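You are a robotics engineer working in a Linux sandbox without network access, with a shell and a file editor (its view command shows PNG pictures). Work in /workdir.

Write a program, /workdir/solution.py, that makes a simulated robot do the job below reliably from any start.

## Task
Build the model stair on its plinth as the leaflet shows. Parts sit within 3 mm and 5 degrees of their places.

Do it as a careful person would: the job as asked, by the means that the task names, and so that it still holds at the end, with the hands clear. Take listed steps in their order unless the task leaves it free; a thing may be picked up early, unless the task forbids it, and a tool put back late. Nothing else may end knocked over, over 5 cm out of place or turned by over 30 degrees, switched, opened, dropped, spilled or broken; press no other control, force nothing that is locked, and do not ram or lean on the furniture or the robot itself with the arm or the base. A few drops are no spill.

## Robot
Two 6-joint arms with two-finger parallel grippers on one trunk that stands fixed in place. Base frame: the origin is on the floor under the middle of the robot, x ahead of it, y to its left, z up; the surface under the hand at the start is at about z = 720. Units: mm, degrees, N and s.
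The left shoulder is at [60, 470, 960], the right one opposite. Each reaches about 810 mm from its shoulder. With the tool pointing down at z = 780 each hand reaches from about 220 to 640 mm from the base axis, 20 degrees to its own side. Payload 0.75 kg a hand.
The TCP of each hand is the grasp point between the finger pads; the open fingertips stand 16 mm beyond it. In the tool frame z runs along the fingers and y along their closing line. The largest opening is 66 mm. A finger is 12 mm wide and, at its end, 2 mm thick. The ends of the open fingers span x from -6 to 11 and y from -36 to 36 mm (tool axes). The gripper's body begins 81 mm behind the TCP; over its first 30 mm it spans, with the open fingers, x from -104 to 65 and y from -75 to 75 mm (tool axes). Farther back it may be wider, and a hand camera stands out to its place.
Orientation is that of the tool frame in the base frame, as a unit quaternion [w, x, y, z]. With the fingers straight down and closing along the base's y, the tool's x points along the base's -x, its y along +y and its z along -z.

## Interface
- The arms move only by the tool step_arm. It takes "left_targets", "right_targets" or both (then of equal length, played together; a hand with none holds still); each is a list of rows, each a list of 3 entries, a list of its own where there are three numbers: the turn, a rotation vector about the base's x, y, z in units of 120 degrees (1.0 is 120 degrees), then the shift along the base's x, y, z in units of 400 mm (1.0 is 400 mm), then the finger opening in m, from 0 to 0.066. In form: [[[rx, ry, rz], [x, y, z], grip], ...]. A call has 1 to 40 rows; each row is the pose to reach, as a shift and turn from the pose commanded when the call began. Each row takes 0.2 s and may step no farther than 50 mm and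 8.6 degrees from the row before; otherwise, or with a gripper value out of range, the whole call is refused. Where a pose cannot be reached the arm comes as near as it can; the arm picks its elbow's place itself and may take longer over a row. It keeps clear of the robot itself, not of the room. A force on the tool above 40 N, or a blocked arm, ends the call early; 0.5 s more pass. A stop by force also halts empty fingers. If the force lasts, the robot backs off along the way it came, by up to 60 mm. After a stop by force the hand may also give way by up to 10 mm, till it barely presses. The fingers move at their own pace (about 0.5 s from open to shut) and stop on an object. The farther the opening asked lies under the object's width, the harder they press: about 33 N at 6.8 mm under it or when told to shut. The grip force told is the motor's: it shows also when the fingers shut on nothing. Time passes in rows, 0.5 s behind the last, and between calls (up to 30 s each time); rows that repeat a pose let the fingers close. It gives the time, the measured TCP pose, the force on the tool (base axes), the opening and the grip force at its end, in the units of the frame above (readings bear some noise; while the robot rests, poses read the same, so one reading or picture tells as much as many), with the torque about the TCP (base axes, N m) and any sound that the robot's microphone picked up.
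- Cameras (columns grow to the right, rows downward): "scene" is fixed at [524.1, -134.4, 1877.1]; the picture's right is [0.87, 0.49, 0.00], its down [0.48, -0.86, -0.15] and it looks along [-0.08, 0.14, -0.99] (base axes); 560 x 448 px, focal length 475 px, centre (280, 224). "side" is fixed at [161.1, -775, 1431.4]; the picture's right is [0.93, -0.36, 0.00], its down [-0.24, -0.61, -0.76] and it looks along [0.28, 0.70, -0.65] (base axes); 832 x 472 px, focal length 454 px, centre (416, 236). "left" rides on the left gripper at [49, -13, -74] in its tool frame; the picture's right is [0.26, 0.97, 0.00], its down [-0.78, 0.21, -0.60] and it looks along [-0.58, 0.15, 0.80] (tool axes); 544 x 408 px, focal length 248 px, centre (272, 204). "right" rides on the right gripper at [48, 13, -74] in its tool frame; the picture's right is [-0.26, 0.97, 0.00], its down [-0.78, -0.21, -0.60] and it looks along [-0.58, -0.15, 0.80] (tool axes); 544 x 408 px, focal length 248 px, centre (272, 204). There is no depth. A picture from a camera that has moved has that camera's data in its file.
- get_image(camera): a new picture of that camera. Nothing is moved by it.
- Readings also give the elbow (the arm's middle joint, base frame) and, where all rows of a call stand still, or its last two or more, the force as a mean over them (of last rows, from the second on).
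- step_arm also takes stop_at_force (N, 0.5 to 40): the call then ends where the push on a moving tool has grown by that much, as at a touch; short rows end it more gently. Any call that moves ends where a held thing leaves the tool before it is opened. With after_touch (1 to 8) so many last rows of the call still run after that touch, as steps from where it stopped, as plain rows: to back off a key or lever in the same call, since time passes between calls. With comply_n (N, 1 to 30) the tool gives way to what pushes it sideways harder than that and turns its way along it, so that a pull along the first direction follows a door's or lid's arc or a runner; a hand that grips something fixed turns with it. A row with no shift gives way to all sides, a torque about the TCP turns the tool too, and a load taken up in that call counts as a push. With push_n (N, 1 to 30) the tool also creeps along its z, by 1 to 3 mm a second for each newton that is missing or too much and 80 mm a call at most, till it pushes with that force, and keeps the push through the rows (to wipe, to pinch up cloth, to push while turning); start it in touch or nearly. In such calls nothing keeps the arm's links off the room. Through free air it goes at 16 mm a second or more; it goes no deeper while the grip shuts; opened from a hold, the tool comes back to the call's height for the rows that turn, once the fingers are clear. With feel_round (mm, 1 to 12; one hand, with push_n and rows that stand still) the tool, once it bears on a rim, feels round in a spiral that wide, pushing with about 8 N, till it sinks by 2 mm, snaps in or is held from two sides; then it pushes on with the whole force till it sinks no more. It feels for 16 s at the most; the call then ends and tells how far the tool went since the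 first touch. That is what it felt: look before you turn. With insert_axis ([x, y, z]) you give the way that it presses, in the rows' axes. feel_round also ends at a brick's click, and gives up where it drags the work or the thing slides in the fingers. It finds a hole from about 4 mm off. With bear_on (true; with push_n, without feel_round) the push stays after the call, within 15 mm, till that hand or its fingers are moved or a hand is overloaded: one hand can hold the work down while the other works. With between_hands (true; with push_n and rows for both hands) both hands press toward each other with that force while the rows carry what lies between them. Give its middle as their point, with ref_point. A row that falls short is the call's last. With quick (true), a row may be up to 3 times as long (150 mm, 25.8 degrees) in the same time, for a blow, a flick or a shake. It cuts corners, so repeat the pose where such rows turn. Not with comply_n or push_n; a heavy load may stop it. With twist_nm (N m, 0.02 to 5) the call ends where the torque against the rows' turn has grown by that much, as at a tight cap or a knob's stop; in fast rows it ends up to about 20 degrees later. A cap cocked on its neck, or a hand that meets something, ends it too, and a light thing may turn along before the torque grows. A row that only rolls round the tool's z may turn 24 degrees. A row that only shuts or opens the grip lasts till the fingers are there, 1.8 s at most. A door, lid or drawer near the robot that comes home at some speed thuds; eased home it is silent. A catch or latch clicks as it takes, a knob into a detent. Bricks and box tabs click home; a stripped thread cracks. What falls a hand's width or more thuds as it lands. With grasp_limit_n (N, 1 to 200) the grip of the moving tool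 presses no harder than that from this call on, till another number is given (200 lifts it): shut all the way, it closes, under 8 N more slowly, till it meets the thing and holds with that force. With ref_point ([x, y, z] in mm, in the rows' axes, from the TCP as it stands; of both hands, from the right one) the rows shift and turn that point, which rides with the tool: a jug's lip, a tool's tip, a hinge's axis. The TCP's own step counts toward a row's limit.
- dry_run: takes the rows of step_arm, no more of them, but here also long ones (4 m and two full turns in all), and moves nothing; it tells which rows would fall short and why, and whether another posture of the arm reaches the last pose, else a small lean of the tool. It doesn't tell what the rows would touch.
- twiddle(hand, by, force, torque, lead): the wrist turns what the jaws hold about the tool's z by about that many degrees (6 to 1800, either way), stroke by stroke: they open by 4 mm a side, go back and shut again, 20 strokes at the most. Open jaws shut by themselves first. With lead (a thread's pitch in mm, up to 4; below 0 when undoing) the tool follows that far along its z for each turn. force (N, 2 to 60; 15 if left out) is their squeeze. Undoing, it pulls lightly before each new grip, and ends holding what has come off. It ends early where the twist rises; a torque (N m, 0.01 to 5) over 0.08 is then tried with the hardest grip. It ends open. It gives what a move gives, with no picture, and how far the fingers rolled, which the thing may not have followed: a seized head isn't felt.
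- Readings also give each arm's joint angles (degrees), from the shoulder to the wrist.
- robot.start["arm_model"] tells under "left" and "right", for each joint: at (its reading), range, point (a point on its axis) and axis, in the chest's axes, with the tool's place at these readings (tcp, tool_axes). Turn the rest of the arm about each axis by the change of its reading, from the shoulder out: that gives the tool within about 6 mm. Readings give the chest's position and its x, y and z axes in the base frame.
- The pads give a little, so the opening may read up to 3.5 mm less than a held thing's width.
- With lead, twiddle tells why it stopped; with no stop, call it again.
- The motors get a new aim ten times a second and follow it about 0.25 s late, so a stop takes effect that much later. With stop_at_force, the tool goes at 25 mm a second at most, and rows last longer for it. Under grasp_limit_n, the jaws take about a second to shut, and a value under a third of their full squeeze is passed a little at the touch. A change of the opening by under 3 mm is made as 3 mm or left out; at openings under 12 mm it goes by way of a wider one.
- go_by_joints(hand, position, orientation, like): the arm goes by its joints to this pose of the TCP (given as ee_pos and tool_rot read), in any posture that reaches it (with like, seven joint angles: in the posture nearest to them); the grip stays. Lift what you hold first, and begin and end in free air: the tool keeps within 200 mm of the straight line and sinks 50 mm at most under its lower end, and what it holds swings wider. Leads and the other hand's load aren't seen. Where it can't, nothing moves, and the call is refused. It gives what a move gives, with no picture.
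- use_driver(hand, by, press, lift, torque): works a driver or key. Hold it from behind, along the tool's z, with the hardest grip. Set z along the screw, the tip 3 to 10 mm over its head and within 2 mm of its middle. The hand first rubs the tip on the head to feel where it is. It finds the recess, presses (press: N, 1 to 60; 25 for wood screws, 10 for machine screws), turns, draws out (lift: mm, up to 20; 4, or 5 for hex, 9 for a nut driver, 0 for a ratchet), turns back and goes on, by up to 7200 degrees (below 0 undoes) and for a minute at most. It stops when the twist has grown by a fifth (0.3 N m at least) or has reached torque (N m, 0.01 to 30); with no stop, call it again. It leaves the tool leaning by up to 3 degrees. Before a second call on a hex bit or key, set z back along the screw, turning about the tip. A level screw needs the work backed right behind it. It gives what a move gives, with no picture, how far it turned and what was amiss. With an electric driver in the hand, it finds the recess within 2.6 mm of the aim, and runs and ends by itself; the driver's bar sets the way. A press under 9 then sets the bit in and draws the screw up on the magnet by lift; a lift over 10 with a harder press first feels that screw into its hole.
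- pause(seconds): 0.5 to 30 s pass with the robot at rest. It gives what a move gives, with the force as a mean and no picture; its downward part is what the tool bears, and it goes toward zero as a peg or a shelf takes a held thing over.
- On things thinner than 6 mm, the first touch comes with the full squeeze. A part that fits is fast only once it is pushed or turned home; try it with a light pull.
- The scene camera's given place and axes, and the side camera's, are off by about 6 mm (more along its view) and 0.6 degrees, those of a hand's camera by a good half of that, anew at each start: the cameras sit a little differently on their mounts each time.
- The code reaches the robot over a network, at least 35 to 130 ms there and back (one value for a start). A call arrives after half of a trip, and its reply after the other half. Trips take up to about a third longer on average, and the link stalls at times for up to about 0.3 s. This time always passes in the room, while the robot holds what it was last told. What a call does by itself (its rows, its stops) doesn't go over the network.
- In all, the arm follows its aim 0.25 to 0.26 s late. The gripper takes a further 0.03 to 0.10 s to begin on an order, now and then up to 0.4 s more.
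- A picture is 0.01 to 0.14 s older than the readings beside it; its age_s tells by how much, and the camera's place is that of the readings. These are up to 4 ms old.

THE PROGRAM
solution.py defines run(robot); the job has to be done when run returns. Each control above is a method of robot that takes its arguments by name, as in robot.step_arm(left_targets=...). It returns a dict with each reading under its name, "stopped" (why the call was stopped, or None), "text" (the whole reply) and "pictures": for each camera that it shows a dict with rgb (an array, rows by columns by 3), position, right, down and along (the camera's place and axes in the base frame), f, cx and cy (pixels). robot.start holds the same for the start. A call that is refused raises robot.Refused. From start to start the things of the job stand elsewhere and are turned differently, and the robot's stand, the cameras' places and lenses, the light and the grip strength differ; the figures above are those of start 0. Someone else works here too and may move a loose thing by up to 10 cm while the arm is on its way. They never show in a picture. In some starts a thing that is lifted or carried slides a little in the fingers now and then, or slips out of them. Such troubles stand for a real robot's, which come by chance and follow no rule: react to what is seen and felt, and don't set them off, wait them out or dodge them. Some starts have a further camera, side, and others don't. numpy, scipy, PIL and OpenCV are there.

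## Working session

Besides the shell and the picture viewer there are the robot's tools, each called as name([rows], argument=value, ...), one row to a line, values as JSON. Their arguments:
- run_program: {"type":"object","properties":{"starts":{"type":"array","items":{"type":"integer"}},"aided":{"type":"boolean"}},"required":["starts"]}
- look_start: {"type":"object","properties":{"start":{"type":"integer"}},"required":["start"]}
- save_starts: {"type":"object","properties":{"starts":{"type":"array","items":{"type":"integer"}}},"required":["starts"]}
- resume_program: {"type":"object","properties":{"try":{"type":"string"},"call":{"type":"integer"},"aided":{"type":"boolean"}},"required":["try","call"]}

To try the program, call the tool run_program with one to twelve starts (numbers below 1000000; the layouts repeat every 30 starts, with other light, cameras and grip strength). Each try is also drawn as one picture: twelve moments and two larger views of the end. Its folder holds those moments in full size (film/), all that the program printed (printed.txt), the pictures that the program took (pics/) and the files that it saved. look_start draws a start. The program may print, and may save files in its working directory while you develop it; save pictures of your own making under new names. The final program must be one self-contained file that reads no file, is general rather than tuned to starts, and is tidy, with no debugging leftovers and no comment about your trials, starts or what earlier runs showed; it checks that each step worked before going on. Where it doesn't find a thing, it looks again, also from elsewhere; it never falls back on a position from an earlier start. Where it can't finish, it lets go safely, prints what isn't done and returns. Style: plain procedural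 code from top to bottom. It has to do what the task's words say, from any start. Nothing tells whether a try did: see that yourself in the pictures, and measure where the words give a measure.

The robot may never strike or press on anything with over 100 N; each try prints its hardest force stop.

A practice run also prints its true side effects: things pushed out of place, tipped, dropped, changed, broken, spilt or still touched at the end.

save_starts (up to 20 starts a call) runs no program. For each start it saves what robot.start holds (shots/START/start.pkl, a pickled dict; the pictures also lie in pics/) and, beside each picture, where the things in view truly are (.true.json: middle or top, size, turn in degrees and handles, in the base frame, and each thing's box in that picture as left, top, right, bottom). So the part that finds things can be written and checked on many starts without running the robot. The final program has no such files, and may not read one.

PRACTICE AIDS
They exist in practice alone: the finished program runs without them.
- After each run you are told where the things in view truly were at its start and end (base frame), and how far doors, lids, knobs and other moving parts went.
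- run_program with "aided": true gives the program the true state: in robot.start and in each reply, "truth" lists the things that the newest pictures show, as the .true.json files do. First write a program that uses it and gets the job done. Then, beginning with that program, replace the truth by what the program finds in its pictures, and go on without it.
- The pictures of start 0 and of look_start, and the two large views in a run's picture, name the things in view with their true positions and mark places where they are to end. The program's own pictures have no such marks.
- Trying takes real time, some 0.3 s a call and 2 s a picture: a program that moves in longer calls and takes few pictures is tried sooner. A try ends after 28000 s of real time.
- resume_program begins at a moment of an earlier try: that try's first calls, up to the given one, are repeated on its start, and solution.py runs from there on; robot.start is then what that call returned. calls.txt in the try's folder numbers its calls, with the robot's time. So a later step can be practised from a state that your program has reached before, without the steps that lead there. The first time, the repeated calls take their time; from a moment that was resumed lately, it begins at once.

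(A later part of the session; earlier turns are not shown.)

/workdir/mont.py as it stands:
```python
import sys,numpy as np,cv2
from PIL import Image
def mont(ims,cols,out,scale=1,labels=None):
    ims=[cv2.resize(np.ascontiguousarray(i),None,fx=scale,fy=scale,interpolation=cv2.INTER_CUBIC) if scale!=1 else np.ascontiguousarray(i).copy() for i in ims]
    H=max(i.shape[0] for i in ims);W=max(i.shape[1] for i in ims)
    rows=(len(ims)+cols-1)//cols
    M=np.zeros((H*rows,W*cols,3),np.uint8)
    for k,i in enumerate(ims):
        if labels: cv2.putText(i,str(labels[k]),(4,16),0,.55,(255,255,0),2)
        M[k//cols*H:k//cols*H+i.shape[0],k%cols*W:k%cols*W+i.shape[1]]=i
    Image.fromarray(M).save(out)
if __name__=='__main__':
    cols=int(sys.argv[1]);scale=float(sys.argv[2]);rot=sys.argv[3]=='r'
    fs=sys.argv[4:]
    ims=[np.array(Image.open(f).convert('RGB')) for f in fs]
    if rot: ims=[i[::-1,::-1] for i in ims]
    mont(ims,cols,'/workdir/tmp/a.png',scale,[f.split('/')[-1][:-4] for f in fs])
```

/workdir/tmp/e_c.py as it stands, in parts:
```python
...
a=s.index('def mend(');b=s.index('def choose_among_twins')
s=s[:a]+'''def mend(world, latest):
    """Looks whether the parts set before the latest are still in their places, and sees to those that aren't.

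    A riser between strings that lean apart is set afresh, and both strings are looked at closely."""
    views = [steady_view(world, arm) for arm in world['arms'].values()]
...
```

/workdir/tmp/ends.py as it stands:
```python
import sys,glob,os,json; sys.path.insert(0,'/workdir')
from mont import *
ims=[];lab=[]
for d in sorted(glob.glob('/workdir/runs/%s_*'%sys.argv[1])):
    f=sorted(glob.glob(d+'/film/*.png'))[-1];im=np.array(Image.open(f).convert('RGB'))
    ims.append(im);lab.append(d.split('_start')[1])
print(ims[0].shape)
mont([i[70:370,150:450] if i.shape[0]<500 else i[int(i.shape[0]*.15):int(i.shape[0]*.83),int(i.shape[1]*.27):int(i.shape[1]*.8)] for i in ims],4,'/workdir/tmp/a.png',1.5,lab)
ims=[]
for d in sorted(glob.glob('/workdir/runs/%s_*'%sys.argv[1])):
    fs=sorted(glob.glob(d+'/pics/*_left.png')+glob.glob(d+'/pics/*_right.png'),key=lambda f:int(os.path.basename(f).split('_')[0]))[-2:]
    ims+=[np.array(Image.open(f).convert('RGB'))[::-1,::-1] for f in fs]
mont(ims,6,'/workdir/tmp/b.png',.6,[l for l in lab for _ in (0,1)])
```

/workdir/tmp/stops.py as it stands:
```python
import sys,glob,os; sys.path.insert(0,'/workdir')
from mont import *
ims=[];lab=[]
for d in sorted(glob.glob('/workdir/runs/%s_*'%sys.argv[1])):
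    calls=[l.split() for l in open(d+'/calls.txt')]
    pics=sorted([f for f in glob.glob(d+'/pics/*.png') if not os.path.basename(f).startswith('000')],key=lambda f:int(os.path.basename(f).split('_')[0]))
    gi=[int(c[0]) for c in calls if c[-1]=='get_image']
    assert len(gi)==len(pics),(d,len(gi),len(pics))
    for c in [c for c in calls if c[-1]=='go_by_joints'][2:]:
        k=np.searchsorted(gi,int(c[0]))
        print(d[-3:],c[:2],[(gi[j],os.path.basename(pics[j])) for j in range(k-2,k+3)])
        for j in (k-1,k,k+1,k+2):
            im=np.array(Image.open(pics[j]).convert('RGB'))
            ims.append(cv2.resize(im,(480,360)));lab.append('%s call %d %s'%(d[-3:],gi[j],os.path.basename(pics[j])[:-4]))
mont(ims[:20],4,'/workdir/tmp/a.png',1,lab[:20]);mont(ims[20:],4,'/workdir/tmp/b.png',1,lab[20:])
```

View /workdir/tmp/a.png

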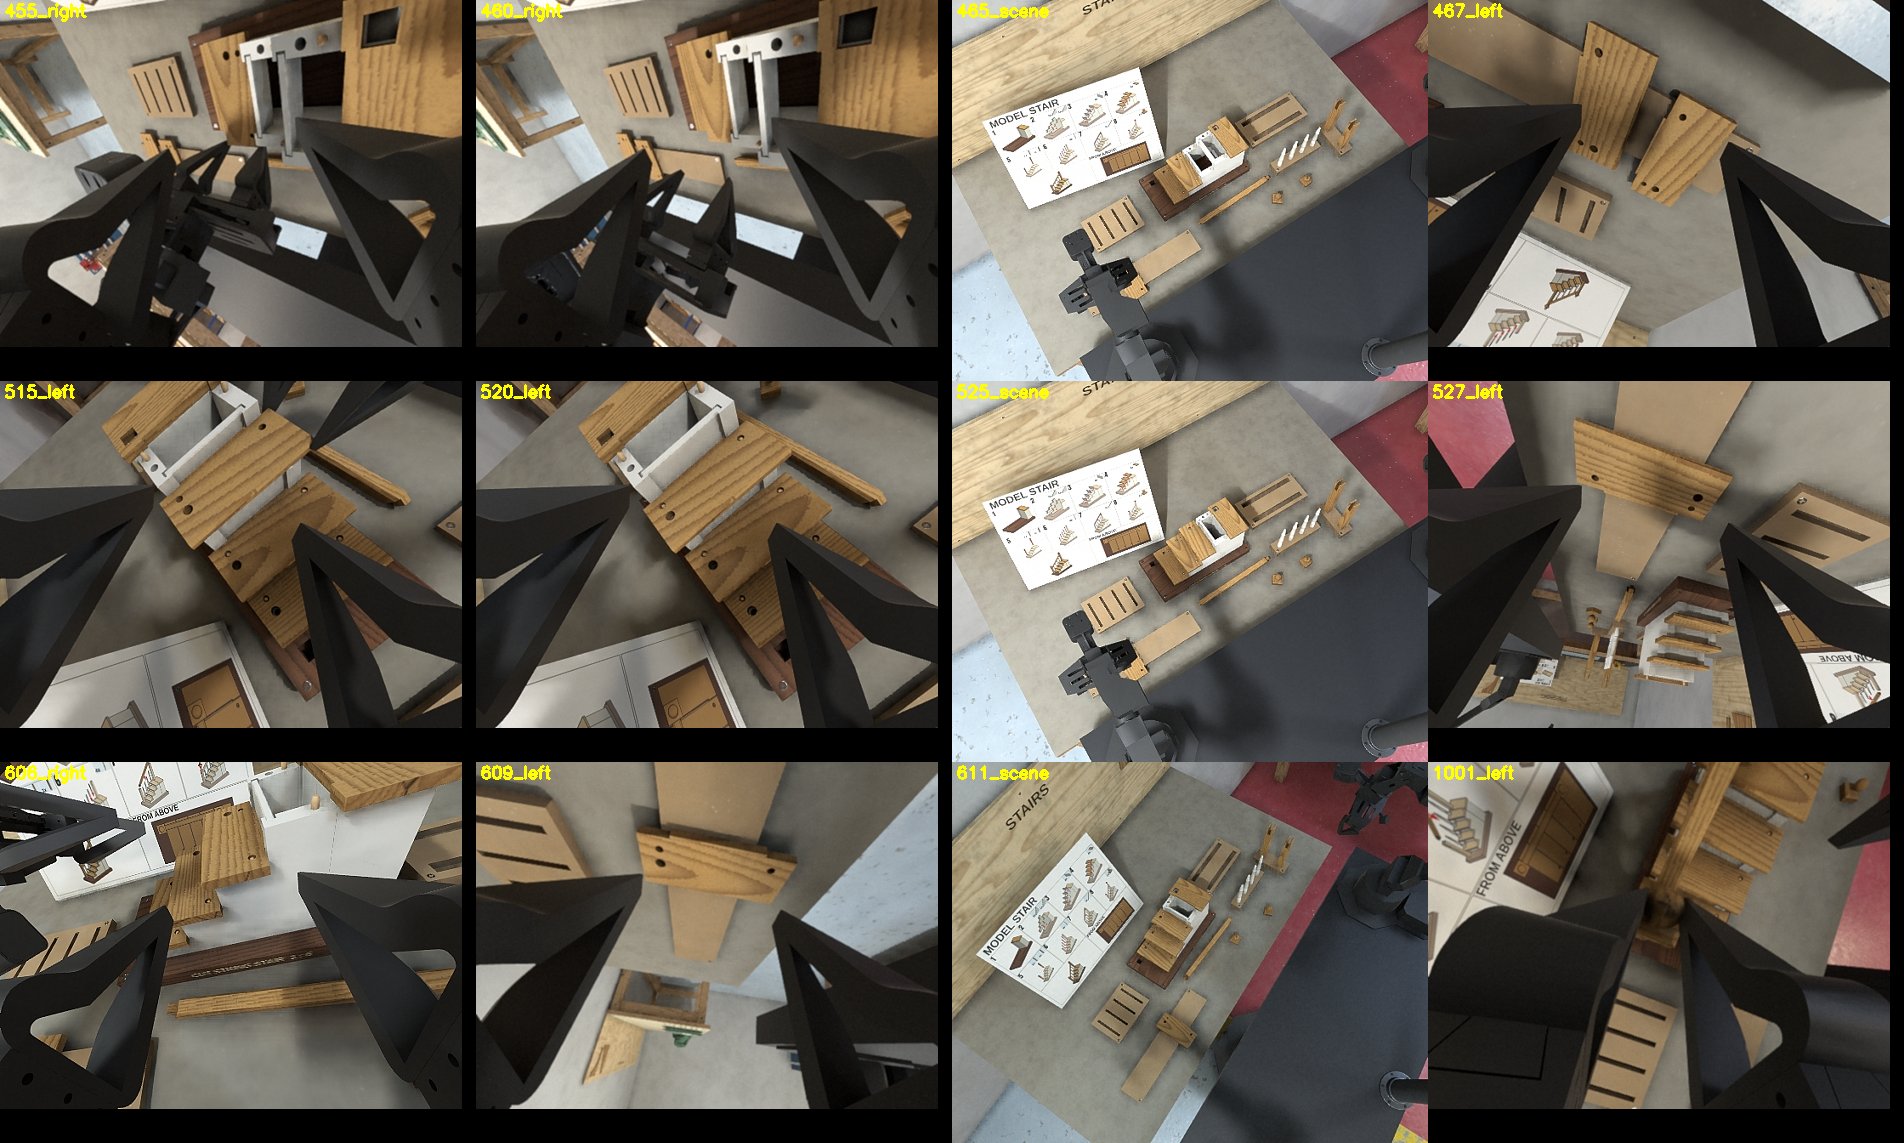

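run_program(starts=[234,235,236,237,238,239,240,241,242,243,244,245], aided=false)

```text
start 234: the program ran to its end; ended at 1939 s after 970 calls; force stops 0; side effects: none; picture: runs/063_start234/film.png
truly, at the start (base frame, mm): plain string middle [465.0, -210.0, 790.0], turned -90.0 degrees; bored string middle [525.0, -210.0, 790.0], turned -90.0 degrees; riser middle [465.0, 422.0, 739.0], turned -90.0 degrees; tread middle [303.0, 491.0, 732.0], turned -99.0 degrees; spindle middle [355.0, -135.0, 786.0], turned -90.0 degrees; riser middle [465.0, 384.0, 739.0], turned -90.0 degrees; tread middle [302.0, 408.0, 732.0], turned -90.0 degrees; spindle middle [355.0, -175.0, 786.0], turned -90.0 degrees; riser middle [465.0, 346.0, 739.0], turned -90.0 degrees; tread middle [302.0, 326.0, 732.0], turned -91.0 degrees; spindle middle [355.0, -215.0, 786.0], turned -90.0 degrees; riser middle [465.0, 308.0, 739.0], turned -90.0 degrees; tread middle [303.0, 246.0, 732.0], turned -97.0 degrees; spindle middle [355.0, -255.0, 786.0], turned -90.0 degrees; handrail middle [608.0, 30.0, 728.0], turned 81.0 degrees; short newel post middle [307.0, -330.0, 804.0], turned -90.0 degrees
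truly, at the end (base frame, mm): plain string middle [423.0, 99.0, 796.0], turned -90.0 degrees; bored string middle [507.0, 99.0, 796.0], turned -90.0 degrees; riser middle [465.0, 49.0, 839.0], turned -90.0 degrees; tread middle [465.0, 35.0, 858.0], turned -91.0 degrees; spindle middle [507.0, 167.0, 814.0], turned -13.0 degrees; riser middle [465.0, 93.0, 809.0], turned -90.0 degrees; tread middle [466.0, 123.0, 798.0], turned -91.0 degrees; spindle middle [507.0, 123.0, 844.0], turned -32.0 degrees; riser middle [465.0, 137.0, 779.0], turned -90.0 degrees; tread middle [465.0, 79.0, 828.0], turned -90.0 degrees; spindle middle [507.0, 80.0, 874.0], turned 10.0 degrees; riser middle [465.0, 181.0, 749.0], turned -90.0 degrees; tread middle [466.0, 167.0, 768.0], turned -91.0 degrees; spindle middle [507.0, 36.0, 904.0], turned -10.0 degrees; handrail middle [507.0, 101.0, 923.0], turned -90.0 degrees; short newel post middle [507.0, 208.0, 804.0], turned -90.0 degrees
The stair is built.

start 235: the program ran to its end; ended at 1895 s after 973 calls; force stops 0; side effects: none; picture: runs/063_start235/film.png
truly, at the start (base frame, mm): plain string middle [565.0, -310.0, 790.0], turned -90.0 degrees; bored string middle [625.0, -310.0, 790.0], turned -90.0 degrees; riser middle [565.0, 322.0, 739.0], turned -90.0 degrees; tread middle [393.0, 389.0, 732.0], turned -94.0 degrees; spindle middle [455.0, -235.0, 786.0], turned -90.0 degrees; riser middle [565.0, 284.0, 739.0], turned -90.0 degrees; tread middle [391.0, 305.0, 732.0], turned -91.0 degrees; spindle middle [455.0, -275.0, 786.0], turned -90.0 degrees; riser middle [565.0, 246.0, 739.0], turned -90.0 degrees; tread middle [400.0, 229.0, 732.0], turned -96.0 degrees; spindle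 middle [455.0, -315.0, 786.0], turned -90.0 degrees; riser middle [565.0, 208.0, 739.0], turned -90.0 degrees; tread middle [416.0, 145.0, 732.0], turned -89.0 degrees; spindle middle [455.0, -355.0, 786.0], turned -90.0 degrees; handrail middle [438.0, -56.0, 728.0], turned -98.0 degrees; short newel post middle [407.0, -430.0, 804.0], turned -90.0 degrees
truly, at the end (base frame, mm): plain string middle [523.0, -1.0, 796.0], turned -90.0 degrees; bored string middle [607.0, -1.0, 796.0], turned -90.0 degrees; riser middle [565.0, -51.0, 839.0], turned 90.0 degrees; tread middle [565.0, -21.0, 828.0], turned -89.0 degrees; spindle middle [607.0, 68.0, 814.0], turned 170.0 degrees; riser middle [565.0, -7.0, 809.0], turned -90.0 degrees; tread middle [565.0, -65.0, 858.0], turned -90.0 degrees; spindle middle [607.0, 23.0, 844.0], turned -50.0 degrees; riser middle [565.0, 37.0, 779.0], turned -90.0 degrees; tread middle [565.0, 68.0, 768.0], turned -89.0 degrees; spindle middle [607.0, -20.0, 874.0], turned 30.0 degrees; riser middle [565.0, 81.0, 749.0], turned -90.0 degrees; tread middle [565.0, 24.0, 798.0], turned -90.0 degrees; spindle middle [607.0, -65.0, 904.0], turned -129.0 degrees; handrail middle [607.0, 1.0, 923.0], turned -90.0 degrees; short newel post middle [607.0, 108.0, 804.0], turned 90.0 degrees
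The stair is built.

start 236: the program ran to its end; ended at 1799 s after 943 calls; force stops 0; side effects: none; picture: runs/063_start236/film.png
truly, at the start (base frame, mm): plain string middle [515.0, -260.0, 790.0], turned -90.0 degrees; bored string middle [575.0, -260.0, 790.0], turned -90.0 degrees; riser middle [515.0, 372.0, 739.0], turned -90.0 degrees; tread middle [359.0, 442.0, 732.0], turned -92.0 degrees; spindle middle [405.0, -185.0, 786.0], turned -90.0 degrees; riser middle [515.0, 334.0, 739.0], turned -90.0 degrees; tread middle [343.0, 361.0, 732.0], turned -82.0 degrees; spindle middle [405.0, -225.0, 786.0], turned -90.0 degrees; riser middle [515.0, 296.0, 739.0], turned -90.0 degrees; tread middle [342.0, 275.0, 732.0], turned -92.0 degrees; spindle middle [405.0, -265.0, 786.0], turned -90.0 degrees; riser middle [515.0, 258.0, 739.0], turned -90.0 degrees; tread middle [342.0, 193.0, 732.0], turned -85.0 degrees; spindle middle [405.0, -305.0, 786.0], turned -90.0 degrees; handrail middle [611.0, 57.0, 728.0], turned -95.0 degrees; short newel post middle [357.0, -380.0, 804.0], turned -90.0 degrees
truly, at the end (base frame, mm): plain string middle [473.0, 49.0, 797.0], turned -90.0 degrees; bored string middle [557.0, 49.0, 796.0], turned -90.0 degrees; riser middle [515.0, -2.0, 839.0], turned -90.0 degrees; tread middle [515.0, 73.0, 798.0], turned -90.0 degrees; spindle middle [557.0, 117.0, 814.0], turned -51.0 degrees; riser middle [515.0, 42.0, 809.0], turned -90.0 degrees; tread middle [516.0, 117.0, 768.0], turned -90.0 degrees; spindle middle [557.0, 73.0, 844.0], turned -50.0 degrees; riser middle [515.0, 86.0, 779.0], turned 90.0 degrees; tread middle [516.0, 29.0, 828.0], turned -90.0 degrees; spindle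 middle [557.0, 29.0, 874.0], turned 30.0 degrees; riser middle [515.0, 131.0, 749.0], turned -90.0 degrees; tread middle [516.0, -15.0, 858.0], turned -90.0 degrees; spindle middle [557.0, -15.0, 904.0], turned -149.0 degrees; handrail middle [557.0, 50.0, 923.0], turned -90.0 degrees; short newel post middle [557.0, 158.0, 804.0], turned -90.0 degrees
The stair is built.

start 237: the program ran to its end; ended at 1794 s after 924 calls; force stops 0; side effects: none; picture: runs/063_start237/film.png
truly, at the start (base frame, mm): plain string middle [465.0, -310.0, 790.0], turned -90.0 degrees; bored string middle [525.0, -310.0, 790.0], turned -90.0 degrees; riser middle [465.0, 322.0, 739.0], turned -90.0 degrees; tread middle [311.0, 387.0, 732.0], turned -85.0 degrees; spindle middle [355.0, -235.0, 786.0], turned -90.0 degrees; riser middle [465.0, 284.0, 739.0], turned -90.0 degrees; tread middle [311.0, 308.0, 732.0], turned -86.0 degrees; spindle middle [355.0, -275.0, 786.0], turned -90.0 degrees; riser middle [465.0, 246.0, 739.0], turned -90.0 degrees; tread middle [293.0, 216.0, 732.0], turned -93.0 degrees; spindle middle [355.0, -315.0, 786.0], turned -90.0 degrees; riser middle [465.0, 208.0, 739.0], turned -90.0 degrees; tread middle [299.0, 140.0, 732.0], turned -94.0 degrees; spindle middle [355.0, -355.0, 786.0], turned -90.0 degrees; handrail middle [300.0, -30.0, 728.0], turned 111.0 degrees; short newel post middle [307.0, -430.0, 804.0], turned -90.0 degrees
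truly, at the end (base frame, mm): plain string middle [423.0, -1.0, 797.0], turned -90.0 degrees; bored string middle [507.0, -1.0, 796.0], turned -90.0 degrees; riser middle [465.0, -52.0, 839.0], turned -90.0 degrees; tread middle [465.0, 67.0, 768.0], turned -90.0 degrees; spindle middle [507.0, 67.0, 814.0], turned -50.0 degrees; riser middle [465.0, -8.0, 809.0], turned -90.0 degrees; tread middle [465.0, -21.0, 828.0], turned -90.0 degrees; spindle middle [507.0, 23.0, 844.0], turned 51.0 degrees; riser middle [465.0, 37.0, 779.0], turned 90.0 degrees; tread middle [465.0, -65.0, 858.0], turned -90.0 degrees; spindle middle [507.0, -21.0, 874.0], turned 11.0 degrees; riser middle [465.0, 81.0, 749.0], turned 90.0 degrees; tread middle [465.0, 23.0, 798.0], turned -90.0 degrees; spindle middle [507.0, -65.0, 904.0], turned -9.0 degrees; handrail middle [507.0, 1.0, 923.0], turned -90.0 degrees; short newel post middle [507.0, 108.0, 804.0], turned -90.0 degrees
The stair is built.

start 238: the program ran to its end; ended at 1813 s after 998 calls; force stops 0; side effects: none; picture: runs/063_start238/film.png
truly, at the start (base frame, mm): plain string middle [465.0, -360.0, 790.0], turned -90.0 degrees; bored string middle [525.0, -360.0, 790.0], turned -90.0 degrees; riser middle [465.0, 272.0, 739.0], turned -90.0 degrees; tread middle [296.0, 342.0, 732.0], turned -90.0 degrees; spindle middle [355.0, -285.0, 786.0], turned -90.0 degrees; riser middle [465.0, 234.0, 739.0], turned -90.0 degrees; tread middle [305.0, 254.0, 732.0], turned -93.0 degrees; spindle middle [355.0, -325.0, 786.0], turned -90.0 degrees; riser middle [465.0, 196.0, 739.0], turned -90.0 degrees; tread middle [305.0, 172.0, 732.0], turned -83.0 degrees; spindle middle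 [355.0, -365.0, 786.0], turned -90.0 degrees; riser middle [465.0, 158.0, 739.0], turned -90.0 degrees; tread middle [302.0, 90.0, 732.0], turned -90.0 degrees; spindle middle [355.0, -405.0, 786.0], turned -90.0 degrees; handrail middle [359.0, -112.0, 728.0], turned -85.0 degrees; short newel post middle [307.0, -480.0, 804.0], turned -90.0 degrees
truly, at the end (base frame, mm): plain string middle [423.0, -51.0, 796.0], turned -90.0 degrees; bored string middle [507.0, -51.0, 796.0], turned -90.0 degrees; riser middle [465.0, -101.0, 839.0], turned 90.0 degrees; tread middle [465.0, 17.0, 768.0], turned -90.0 degrees; spindle middle [507.0, 17.0, 814.0], turned 30.0 degrees; riser middle [465.0, -58.0, 809.0], turned -90.0 degrees; tread middle [465.0, -27.0, 798.0], turned -90.0 degrees; spindle middle [507.0, -27.0, 844.0], turned 70.0 degrees; riser middle [465.0, -13.0, 779.0], turned -90.0 degrees; tread middle [465.0, -115.0, 858.0], turned -90.0 degrees; spindle middle [507.0, -71.0, 874.0], turned 11.0 degrees; riser middle [465.0, 31.0, 749.0], turned -90.0 degrees; tread middle [465.0, -71.0, 828.0], turned -90.0 degrees; spindle middle [507.0, -115.0, 904.0], turned 170.0 degrees; handrail middle [507.0, -50.0, 923.0], turned -90.0 degrees; short newel post middle [507.0, 58.0, 804.0], turned 90.0 degrees
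The stair is built.

start 239: the program ran to its end; ended at 2320 s after 1086 calls; force stops 0; side effects: none; picture: runs/063_start239/film.png
truly, at the start (base frame, mm): plain string middle [465.0, -210.0, 790.0], turned -90.0 degrees; bored string middle [525.0, -210.0, 790.0], turned -90.0 degrees; riser middle [465.0, 422.0, 739.0], turned -90.0 degrees; tread middle [302.0, 485.0, 732.0], turned -90.0 degrees; spindle middle [355.0, -135.0, 786.0], turned -90.0 degrees; riser middle [465.0, 384.0, 739.0], turned -90.0 degrees; tread middle [309.0, 401.0, 732.0], turned -86.0 degrees; spindle middle [355.0, -175.0, 786.0], turned -90.0 degrees; riser middle [465.0, 346.0, 739.0], turned -90.0 degrees; tread middle [302.0, 324.0, 732.0], turned -90.0 degrees; spindle middle [355.0, -215.0, 786.0], turned -90.0 degrees; riser middle [465.0, 308.0, 739.0], turned -90.0 degrees; tread middle [301.0, 242.0, 732.0], turned -87.0 degrees; spindle middle [355.0, -255.0, 786.0], turned -90.0 degrees; handrail middle [399.0, -71.0, 728.0], turned -2.0 degrees; short newel post middle [307.0, -330.0, 804.0], turned -90.0 degrees
truly, at the end (base frame, mm): plain string middle [423.0, 99.0, 797.0], turned -90.0 degrees; bored string middle [507.0, 99.0, 796.0], turned -90.0 degrees; riser middle [465.0, 49.0, 839.0], turned -90.0 degrees; tread middle [465.0, 35.0, 858.0], turned -90.0 degrees; spindle middle [507.0, 167.0, 814.0], turned 8.0 degrees; riser middle [465.0, 93.0, 809.0], turned -90.0 degrees; tread middle [465.0, 79.0, 828.0], turned -90.0 degrees; spindle middle [507.0, 123.0, 844.0], turned -53.0 degrees; riser middle [465.0, 137.0, 779.0], turned -90.0 degrees; tread middle [465.0, 123.0, 798.0], turned -90.0 degrees; spindle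 middle [507.0, 79.0, 874.0], turned 11.0 degrees; riser middle [465.0, 181.0, 749.0], turned -90.0 degrees; tread middle [465.0, 168.0, 768.0], turned -90.0 degrees; spindle middle [507.0, 36.0, 904.0], turned 150.0 degrees; handrail middle [507.0, 100.0, 923.0], turned -90.0 degrees; short newel post middle [507.0, 208.0, 804.0], turned -90.0 degrees
The stair is built.

start 240: the program ran to its end; ended at 1932 s after 985 calls; force stops 0; side effects: none; picture: runs/063_start240/film.png
truly, at the start (base frame, mm): plain string middle [515.0, -260.0, 790.0], turned -90.0 degrees; bored string middle [575.0, -260.0, 790.0], turned -90.0 degrees; riser middle [515.0, 372.0, 739.0], turned -90.0 degrees; tread middle [339.0, 444.0, 732.0], turned -86.0 degrees; spindle middle [405.0, -185.0, 786.0], turned -90.0 degrees; riser middle [515.0, 334.0, 739.0], turned -90.0 degrees; tread middle [345.0, 366.0, 732.0], turned -84.0 degrees; spindle middle [405.0, -225.0, 786.0], turned -90.0 degrees; riser middle [515.0, 296.0, 739.0], turned -90.0 degrees; tread middle [350.0, 279.0, 732.0], turned -103.0 degrees; spindle middle [405.0, -265.0, 786.0], turned -90.0 degrees; riser middle [515.0, 258.0, 739.0], turned -90.0 degrees; tread middle [352.0, 191.0, 732.0], turned -90.0 degrees; spindle middle [405.0, -305.0, 786.0], turned -90.0 degrees; handrail middle [357.0, -18.0, 728.0], turned -74.0 degrees; short newel post middle [357.0, -380.0, 804.0], turned -90.0 degrees
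truly, at the end (base frame, mm): plain string middle [473.0, 49.0, 796.0], turned -90.0 degrees; bored string middle [557.0, 49.0, 796.0], turned -90.0 degrees; riser middle [515.0, -1.0, 839.0], turned -90.0 degrees; tread middle [515.0, -14.0, 858.0], turned -90.0 degrees; spindle middle [557.0, 118.0, 814.0], turned -12.0 degrees; riser middle [515.0, 43.0, 809.0], turned -90.0 degrees; tread middle [515.0, 30.0, 828.0], turned -90.0 degrees; spindle middle [557.0, 74.0, 844.0], turned 30.0 degrees; riser middle [515.0, 87.0, 779.0], turned -90.0 degrees; tread middle [515.0, 74.0, 798.0], turned -90.0 degrees; spindle middle [557.0, 30.0, 874.0], turned 10.0 degrees; riser middle [515.0, 131.0, 749.0], turned -90.0 degrees; tread middle [515.0, 118.0, 768.0], turned -90.0 degrees; spindle middle [557.0, -14.0, 904.0], turned -149.0 degrees; handrail middle [557.0, 51.0, 923.0], turned -90.0 degrees; short newel post middle [557.0, 158.0, 804.0], turned -90.0 degrees
The stair is built.

start 241: the program ran to its end; ended at 1671 s after 927 calls; force stops 0; side effects: none; picture: runs/063_start241/film.png
truly, at the start (base frame, mm): plain string middle [515.0, -260.0, 790.0], turned -90.0 degrees; bored string middle [575.0, -260.0, 790.0], turned -90.0 degrees; riser middle [515.0, 372.0, 739.0], turned -90.0 degrees; tread middle [352.0, 443.0, 732.0], turned -90.0 degrees; spindle middle [405.0, -185.0, 786.0], turned -90.0 degrees; riser middle [515.0, 334.0, 739.0], turned -90.0 degrees; tread middle [347.0, 353.0, 732.0], turned -83.0 degrees; spindle middle [405.0, -225.0, 786.0], turned -90.0 degrees; riser middle [515.0, 296.0, 739.0], turned -90.0 degrees; tread middle [356.0, 273.0, 732.0], turned -88.0 degrees; spindle middle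 [405.0, -265.0, 786.0], turned -90.0 degrees; riser middle [515.0, 258.0, 739.0], turned -90.0 degrees; tread middle [352.0, 191.0, 732.0], turned -90.0 degrees; spindle middle [405.0, -305.0, 786.0], turned -90.0 degrees; handrail middle [408.0, 10.0, 728.0], turned -93.0 degrees; short newel post middle [357.0, -380.0, 804.0], turned -90.0 degrees
truly, at the end (base frame, mm): plain string middle [473.0, 49.0, 797.0], turned -90.0 degrees; bored string middle [557.0, 49.0, 796.0], turned -90.0 degrees; riser middle [515.0, -1.0, 839.0], turned -90.0 degrees; tread middle [515.0, -15.0, 858.0], turned -90.0 degrees; spindle middle [557.0, 117.0, 814.0], turned -31.0 degrees; riser middle [515.0, 43.0, 809.0], turned 90.0 degrees; tread middle [515.0, 29.0, 828.0], turned -90.0 degrees; spindle middle [557.0, 74.0, 844.0], turned -11.0 degrees; riser middle [515.0, 87.0, 779.0], turned -90.0 degrees; tread middle [515.0, 73.0, 798.0], turned -90.0 degrees; spindle middle [557.0, 30.0, 874.0], turned 10.0 degrees; riser middle [515.0, 131.0, 749.0], turned -90.0 degrees; tread middle [515.0, 117.0, 768.0], turned -90.0 degrees; spindle middle [557.0, -15.0, 904.0], turned 170.0 degrees; handrail middle [557.0, 51.0, 923.0], turned -90.0 degrees; short newel post middle [557.0, 158.0, 804.0], turned -90.0 degrees
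The stair is built.

start 242: the program ran to its end; ended at 1862 s after 935 calls; force stops 0; side effects: none; picture: runs/063_start242/film.png
truly, at the start (base frame, mm): plain string middle [465.0, -360.0, 790.0], turned -90.0 degrees; bored string middle [525.0, -360.0, 790.0], turned -90.0 degrees; riser middle [465.0, 272.0, 739.0], turned -90.0 degrees; tread middle [316.0, 328.0, 732.0], turned -90.0 degrees; spindle middle [355.0, -285.0, 786.0], turned -90.0 degrees; riser middle [465.0, 234.0, 739.0], turned -90.0 degrees; tread middle [311.0, 250.0, 732.0], turned -92.0 degrees; spindle middle [355.0, -325.0, 786.0], turned -90.0 degrees; riser middle [465.0, 196.0, 739.0], turned -90.0 degrees; tread middle [302.0, 174.0, 732.0], turned -90.0 degrees; spindle middle [355.0, -365.0, 786.0], turned -90.0 degrees; riser middle [465.0, 158.0, 739.0], turned -90.0 degrees; tread middle [302.0, 96.0, 732.0], turned -85.0 degrees; spindle middle [355.0, -405.0, 786.0], turned -90.0 degrees; handrail middle [353.0, -115.0, 728.0], turned -95.0 degrees; short newel post middle [307.0, -480.0, 804.0], turned -90.0 degrees
truly, at the end (base frame, mm): plain string middle [423.0, -51.0, 797.0], turned -90.0 degrees; bored string middle [507.0, -51.0, 796.0], turned -90.0 degrees; riser middle [465.0, -101.0, 839.0], turned 90.0 degrees; tread middle [466.0, 18.0, 768.0], turned -90.0 degrees; spindle middle [507.0, 17.0, 814.0], turned 27.0 degrees; riser middle [465.0, -57.0, 809.0], turned -90.0 degrees; tread middle [465.0, -26.0, 798.0], turned -90.0 degrees; spindle middle [507.0, -27.0, 844.0], turned 71.0 degrees; riser middle [465.0, -13.0, 779.0], turned -90.0 degrees; tread middle [465.0, -115.0, 858.0], turned -91.0 degrees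; spindle middle [507.0, -71.0, 874.0], turned 13.0 degrees; riser middle [465.0, 31.0, 749.0], turned -90.0 degrees; tread middle [465.0, -70.0, 828.0], turned -90.0 degrees; spindle middle [507.0, -115.0, 904.0], turned 172.0 degrees; handrail middle [507.0, -49.0, 923.0], turned -90.0 degrees; short newel post middle [507.0, 58.0, 804.0], turned 90.0 degrees
The stair is built.

start 243: the program ran to its end; ended at 1959 s after 988 calls; force stops 0; side effects: none; picture: runs/063_start243/film.png
truly, at the start (base frame, mm): plain string middle [615.0, -310.0, 790.0], turned -90.0 degrees; bored string middle [675.0, -310.0, 790.0], turned -90.0 degrees; riser middle [615.0, 322.0, 739.0], turned -90.0 degrees; tread middle [454.0, 394.0, 732.0], turned -85.0 degrees; spindle middle [505.0, -235.0, 786.0], turned -90.0 degrees; riser middle [615.0, 284.0, 739.0], turned -90.0 degrees; tread middle [448.0, 302.0, 732.0], turned -86.0 degrees; spindle middle [505.0, -275.0, 786.0], turned -90.0 degrees; riser middle [615.0, 246.0, 739.0], turned -90.0 degrees; tread middle [439.0, 216.0, 732.0], turned -93.0 degrees; spindle middle [505.0, -315.0, 786.0], turned -90.0 degrees; riser middle [615.0, 208.0, 739.0], turned -90.0 degrees; tread middle [467.0, 137.0, 732.0], turned -90.0 degrees; spindle middle [505.0, -355.0, 786.0], turned -90.0 degrees; handrail middle [528.0, -53.0, 728.0], turned -89.0 degrees; short newel post middle [457.0, -430.0, 804.0], turned -90.0 degrees
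truly, at the end (base frame, mm): plain string middle [573.0, -1.0, 797.0], turned -90.0 degrees; bored string middle [657.0, -1.0, 796.0], turned -90.0 degrees; riser middle [615.0, -52.0, 839.0], turned 90.0 degrees; tread middle [615.0, -65.0, 858.0], turned -90.0 degrees; spindle middle [657.0, 67.0, 814.0], turned 93.0 degrees; riser middle [615.0, -7.0, 809.0], turned 90.0 degrees; tread middle [615.0, -21.0, 828.0], turned -90.0 degrees; spindle middle [657.0, 23.0, 844.0], turned 93.0 degrees; riser middle [615.0, 37.0, 779.0], turned -90.0 degrees; tread middle [615.0, 23.0, 798.0], turned -90.0 degrees; spindle middle [657.0, -21.0, 874.0], turned -14.0 degrees; riser middle [615.0, 81.0, 749.0], turned -90.0 degrees; tread middle [615.0, 67.0, 768.0], turned -90.0 degrees; spindle middle [657.0, -65.0, 904.0], turned -10.0 degrees; handrail middle [657.0, 0.0, 923.0], turned -90.0 degrees; short newel post middle [657.0, 108.0, 804.0], turned 89.0 degrees
The stair is built.

start 244: the program ran to its end; ended at 1820 s after 987 calls; force stops 0; side effects: none; picture: runs/063_start244/film.png
truly, at the start (base frame, mm): plain string middle [565.0, -360.0, 790.0], turned -90.0 degrees; bored string middle [625.0, -360.0, 790.0], turned -90.0 degrees; riser middle [565.0, 272.0, 739.0], turned -90.0 degrees; tread middle [402.0, 342.0, 732.0], turned -90.0 degrees; spindle middle [455.0, -285.0, 786.0], turned -90.0 degrees; riser middle [565.0, 234.0, 739.0], turned -90.0 degrees; tread middle [409.0, 267.0, 732.0], turned -95.0 degrees; spindle middle [455.0, -325.0, 786.0], turned -90.0 degrees; riser middle [565.0, 196.0, 739.0], turned -90.0 degrees; tread middle [407.0, 184.0, 732.0], turned -92.0 degrees; spindle middle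 [455.0, -365.0, 786.0], turned -90.0 degrees; riser middle [565.0, 158.0, 739.0], turned -90.0 degrees; tread middle [413.0, 92.0, 732.0], turned -84.0 degrees; spindle middle [455.0, -405.0, 786.0], turned -90.0 degrees; handrail middle [440.0, -116.0, 728.0], turned -90.0 degrees; short newel post middle [407.0, -480.0, 804.0], turned -90.0 degrees
truly, at the end (base frame, mm): plain string middle [523.0, -51.0, 796.0], turned -90.0 degrees; bored string middle [607.0, -51.0, 796.0], turned -90.0 degrees; riser middle [565.0, -101.0, 839.0], turned 90.0 degrees; tread middle [565.0, -115.0, 858.0], turned -90.0 degrees; spindle middle [607.0, 17.0, 814.0], turned -50.0 degrees; riser middle [565.0, -58.0, 809.0], turned 90.0 degrees; tread middle [565.0, -71.0, 828.0], turned -91.0 degrees; spindle middle [607.0, -27.0, 844.0], turned -11.0 degrees; riser middle [565.0, -13.0, 779.0], turned -90.0 degrees; tread middle [565.0, 17.0, 768.0], turned -90.0 degrees; spindle middle [607.0, -71.0, 874.0], turned 10.0 degrees; riser middle [565.0, 31.0, 749.0], turned -90.0 degrees; tread middle [565.0, -27.0, 798.0], turned -90.0 degrees; spindle middle [607.0, -115.0, 904.0], turned -148.0 degrees; handrail middle [607.0, -49.0, 923.0], turned -90.0 degrees; short newel post middle [607.0, 58.0, 804.0], turned 90.0 degrees
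The stair is built.

start 245: the program ran to its end; ended at 1792 s after 910 calls; force stops 0; side effects: none; picture: runs/063_start245/film.png
truly, at the start (base frame, mm): plain string middle [465.0, -410.0, 790.0], turned -90.0 degrees; bored string middle [525.0, -410.0, 790.0], turned -90.0 degrees; riser middle [465.0, 222.0, 739.0], turned -90.0 degrees; tread middle [299.0, 290.0, 732.0], turned -93.0 degrees; spindle middle [355.0, -335.0, 786.0], turned -90.0 degrees; riser middle [465.0, 184.0, 739.0], turned -90.0 degrees; tread middle [292.0, 198.0, 732.0], turned -95.0 degrees; spindle middle [355.0, -375.0, 786.0], turned -90.0 degrees; riser middle [465.0, 146.0, 739.0], turned -90.0 degrees; tread middle [289.0, 121.0, 732.0], turned -90.0 degrees; spindle middle [355.0, -415.0, 786.0], turned -90.0 degrees; riser middle [465.0, 108.0, 739.0], turned -90.0 degrees; tread middle [307.0, 52.0, 732.0], turned -91.0 degrees; spindle middle [355.0, -455.0, 786.0], turned -90.0 degrees; handrail middle [312.0, -189.0, 728.0], turned -91.0 degrees; short newel post middle [307.0, -530.0, 804.0], turned -90.0 degrees
truly, at the end (base frame, mm): plain string middle [423.0, -101.0, 797.0], turned -90.0 degrees; bored string middle [507.0, -101.0, 796.0], turned -90.0 degrees; riser middle [465.0, -151.0, 839.0], turned 90.0 degrees; tread middle [465.0, -32.0, 768.0], turned -90.0 degrees; spindle middle [507.0, -32.0, 814.0], turned 90.0 degrees; riser middle [465.0, -107.0, 809.0], turned 90.0 degrees; tread middle [465.0, -165.0, 858.0], turned -90.0 degrees; spindle middle [507.0, -76.0, 844.0], turned 112.0 degrees; riser middle [465.0, -63.0, 779.0], turned -90.0 degrees; tread middle [465.0, -121.0, 828.0], turned -90.0 degrees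; spindle middle [507.0, -120.0, 874.0], turned 11.0 degrees; riser middle [465.0, -19.0, 749.0], turned -90.0 degrees; tread middle [465.0, -76.0, 798.0], turned -90.0 degrees; spindle middle [507.0, -164.0, 904.0], turned -7.0 degrees; handrail middle [507.0, -99.0, 923.0], turned -90.0 degrees; short newel post middle [507.0, 8.0, 804.0], turned -90.0 degrees
The stair is built.
```

```bash
cd /workdir && cmp solution.py old/v15_final.py && cmp solution.py runs/063_start245/solution.py && echo same; OMP_NUM_THREADS=1 python3 tmp/ends.py 063 && cp tmp/a.png tmp/ends63.png && cp tmp/b.png tmp/caps63.png; for s in runs/063_start*; do echo $s stops $(( $(grep -c go_by_joints $s/calls.txt) - 2 )) scene $(ls $s/pics | grep 'scene.png' | tail -n +4 | tr '\n' ' '); done; sed -i 's/^mont(ims\[:20\].*/mont(ims[:20],4,"\/workdir\/tmp\/a.png",1,lab[:20])\nif ims[20:]: mont(ims[20:],4,"\/workdir\/tmp\/b.png",1,lab[20:])/' tmp/stops.py; OMP_NUM_THREADS=1 python3 tmp/stops.py 063
```

```text
same
(400, 640, 3)
runs/063_start234 stops 0 scene 524_scene.png
runs/063_start235 stops 0 scene
runs/063_start236 stops 0 scene
runs/063_start237 stops 0 scene
runs/063_start238 stops 0 scene
runs/063_start239 stops 1 scene 1041_scene.png 543_scene.png 577_scene.png 952_scene.png
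runs/063_start240 stops 0 scene
runs/063_start241 stops 0 scene
runs/063_start242 stops 1 scene 458_scene.png 859_scene.png
runs/063_start243 stops 0 scene
runs/063_start244 stops 0 scene
runs/063_start245 stops 0 scene
239 ['882', '1819.4'] [(873, '933_left.png'), (880, '940_left.png'), (883, '943_left.png'), (884, '944_right.png'), (887, '947_left.png')]
242 ['408', '823.4'] [(401, '448_left.png'), (406, '453_left.png'), (410, '458_scene.png'), (413, '461_left.png'), (415, '463_left.png')]
```

View /workdir/tmp/ends63.png

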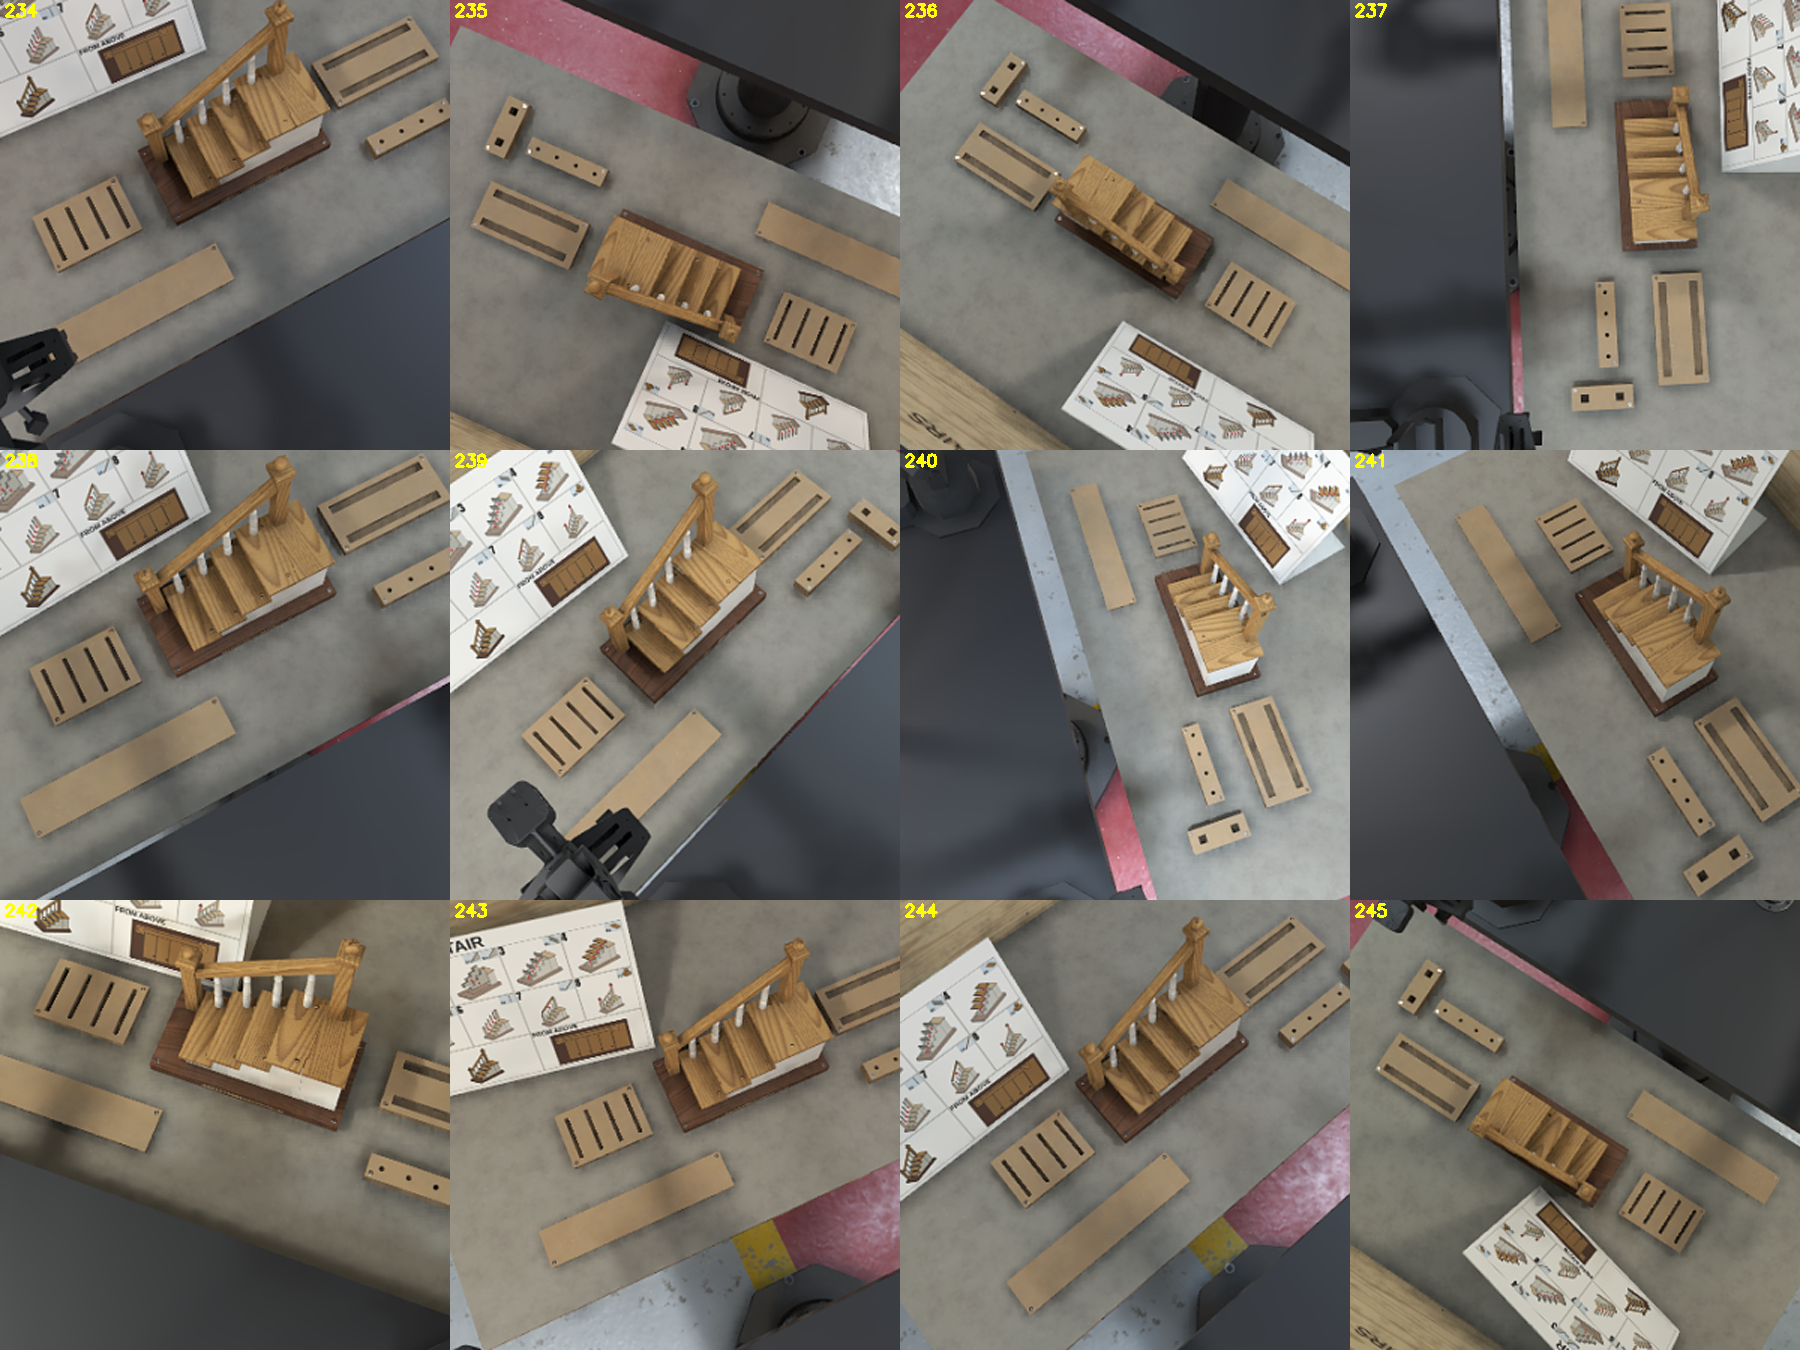

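View /workdir/tmp/caps63.png

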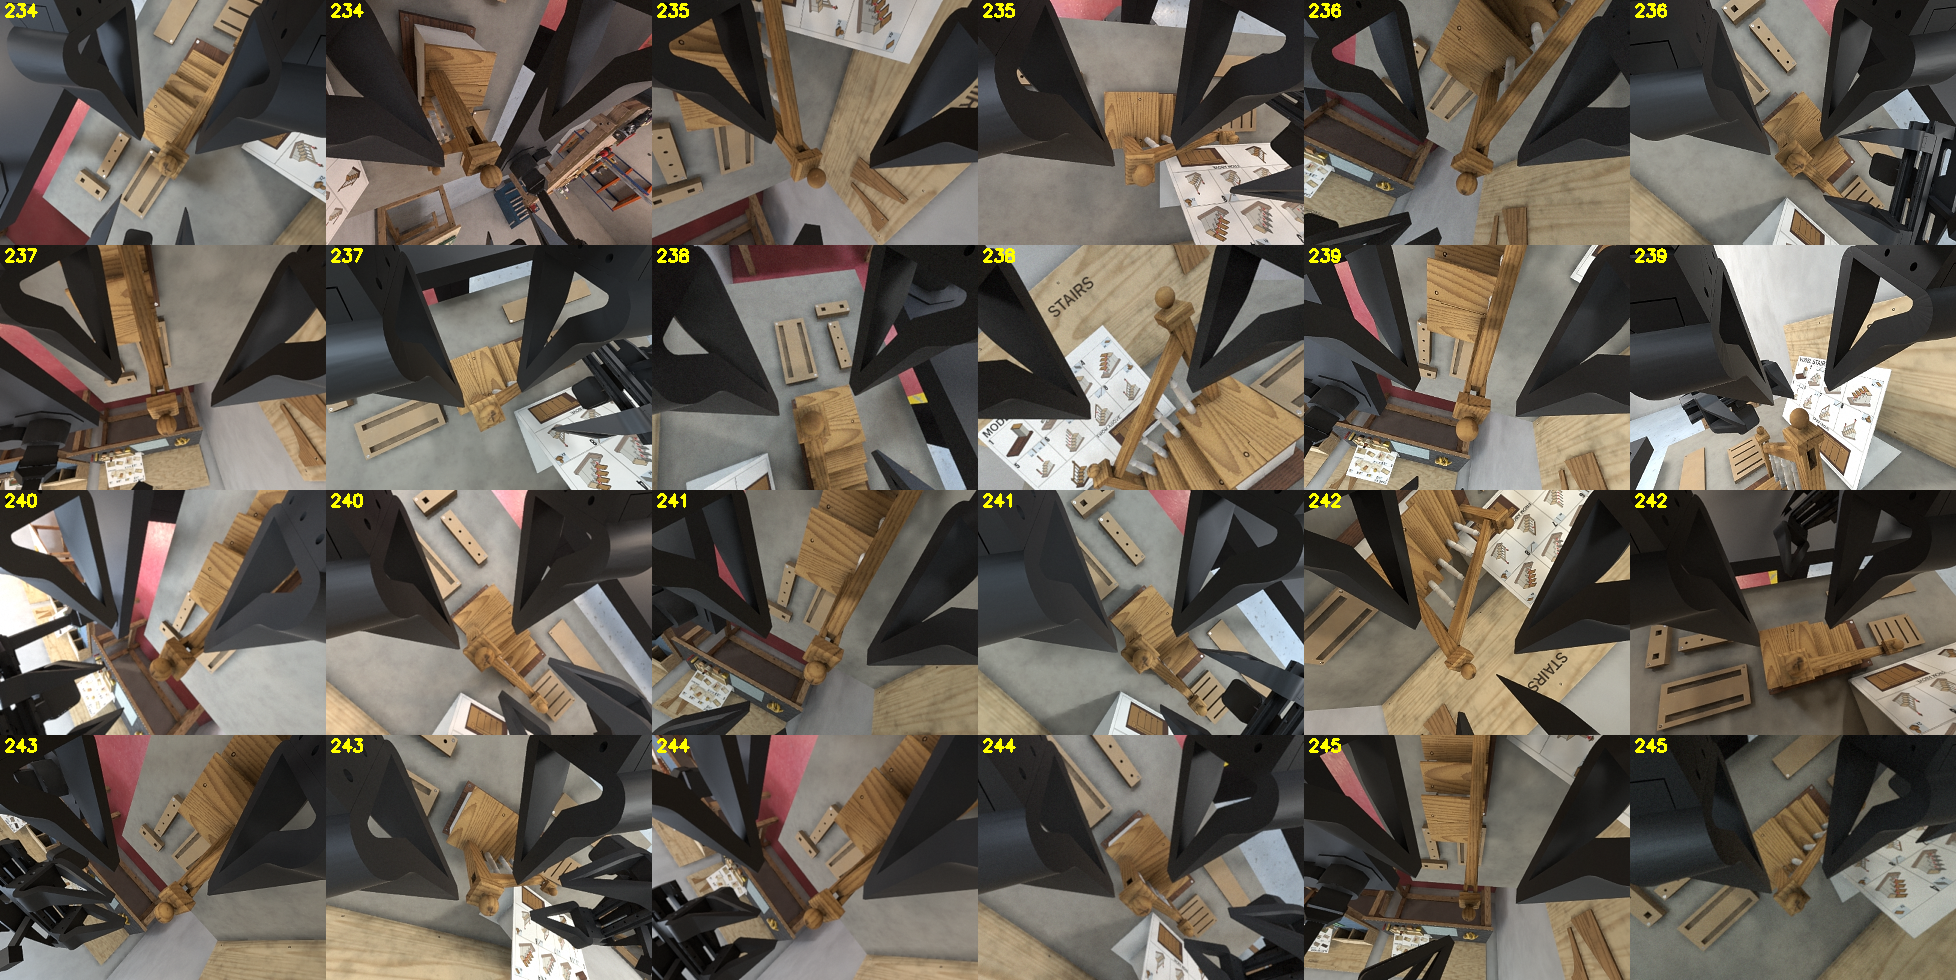

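```bash
cd /workdir && cp tmp/a.png tmp/stops63.png && cat > tmp/scn.py <<'E'
import sys,glob,os; sys.path.insert(0,'/workdir')
from mont import *
ims=[];lab=[]
for s,n in ((234,524),(239,543),(239,577),(239,1041),(242,859)):
    pics=sorted(glob.glob('/workdir/runs/063_start%d/pics/*.png'%s),key=lambda f:int(os.path.basename(f).split('_')[0]))
    k=[int(os.path.basename(f).split('_')[0]) for f in pics].index(n)
    for j in (k-2,k-1,k,k+1):
        ims.append(cv2.resize(np.array(Image.open(pics[j]).convert('RGB')),(440,330)));lab.append('%d %s'%(s,os.path.basename(pics[j])[:-4]))
mont(ims,4,'/workdir/tmp/a.png',1,lab)
E
python3 tmp/scn.py
```

```text
(no output)
```

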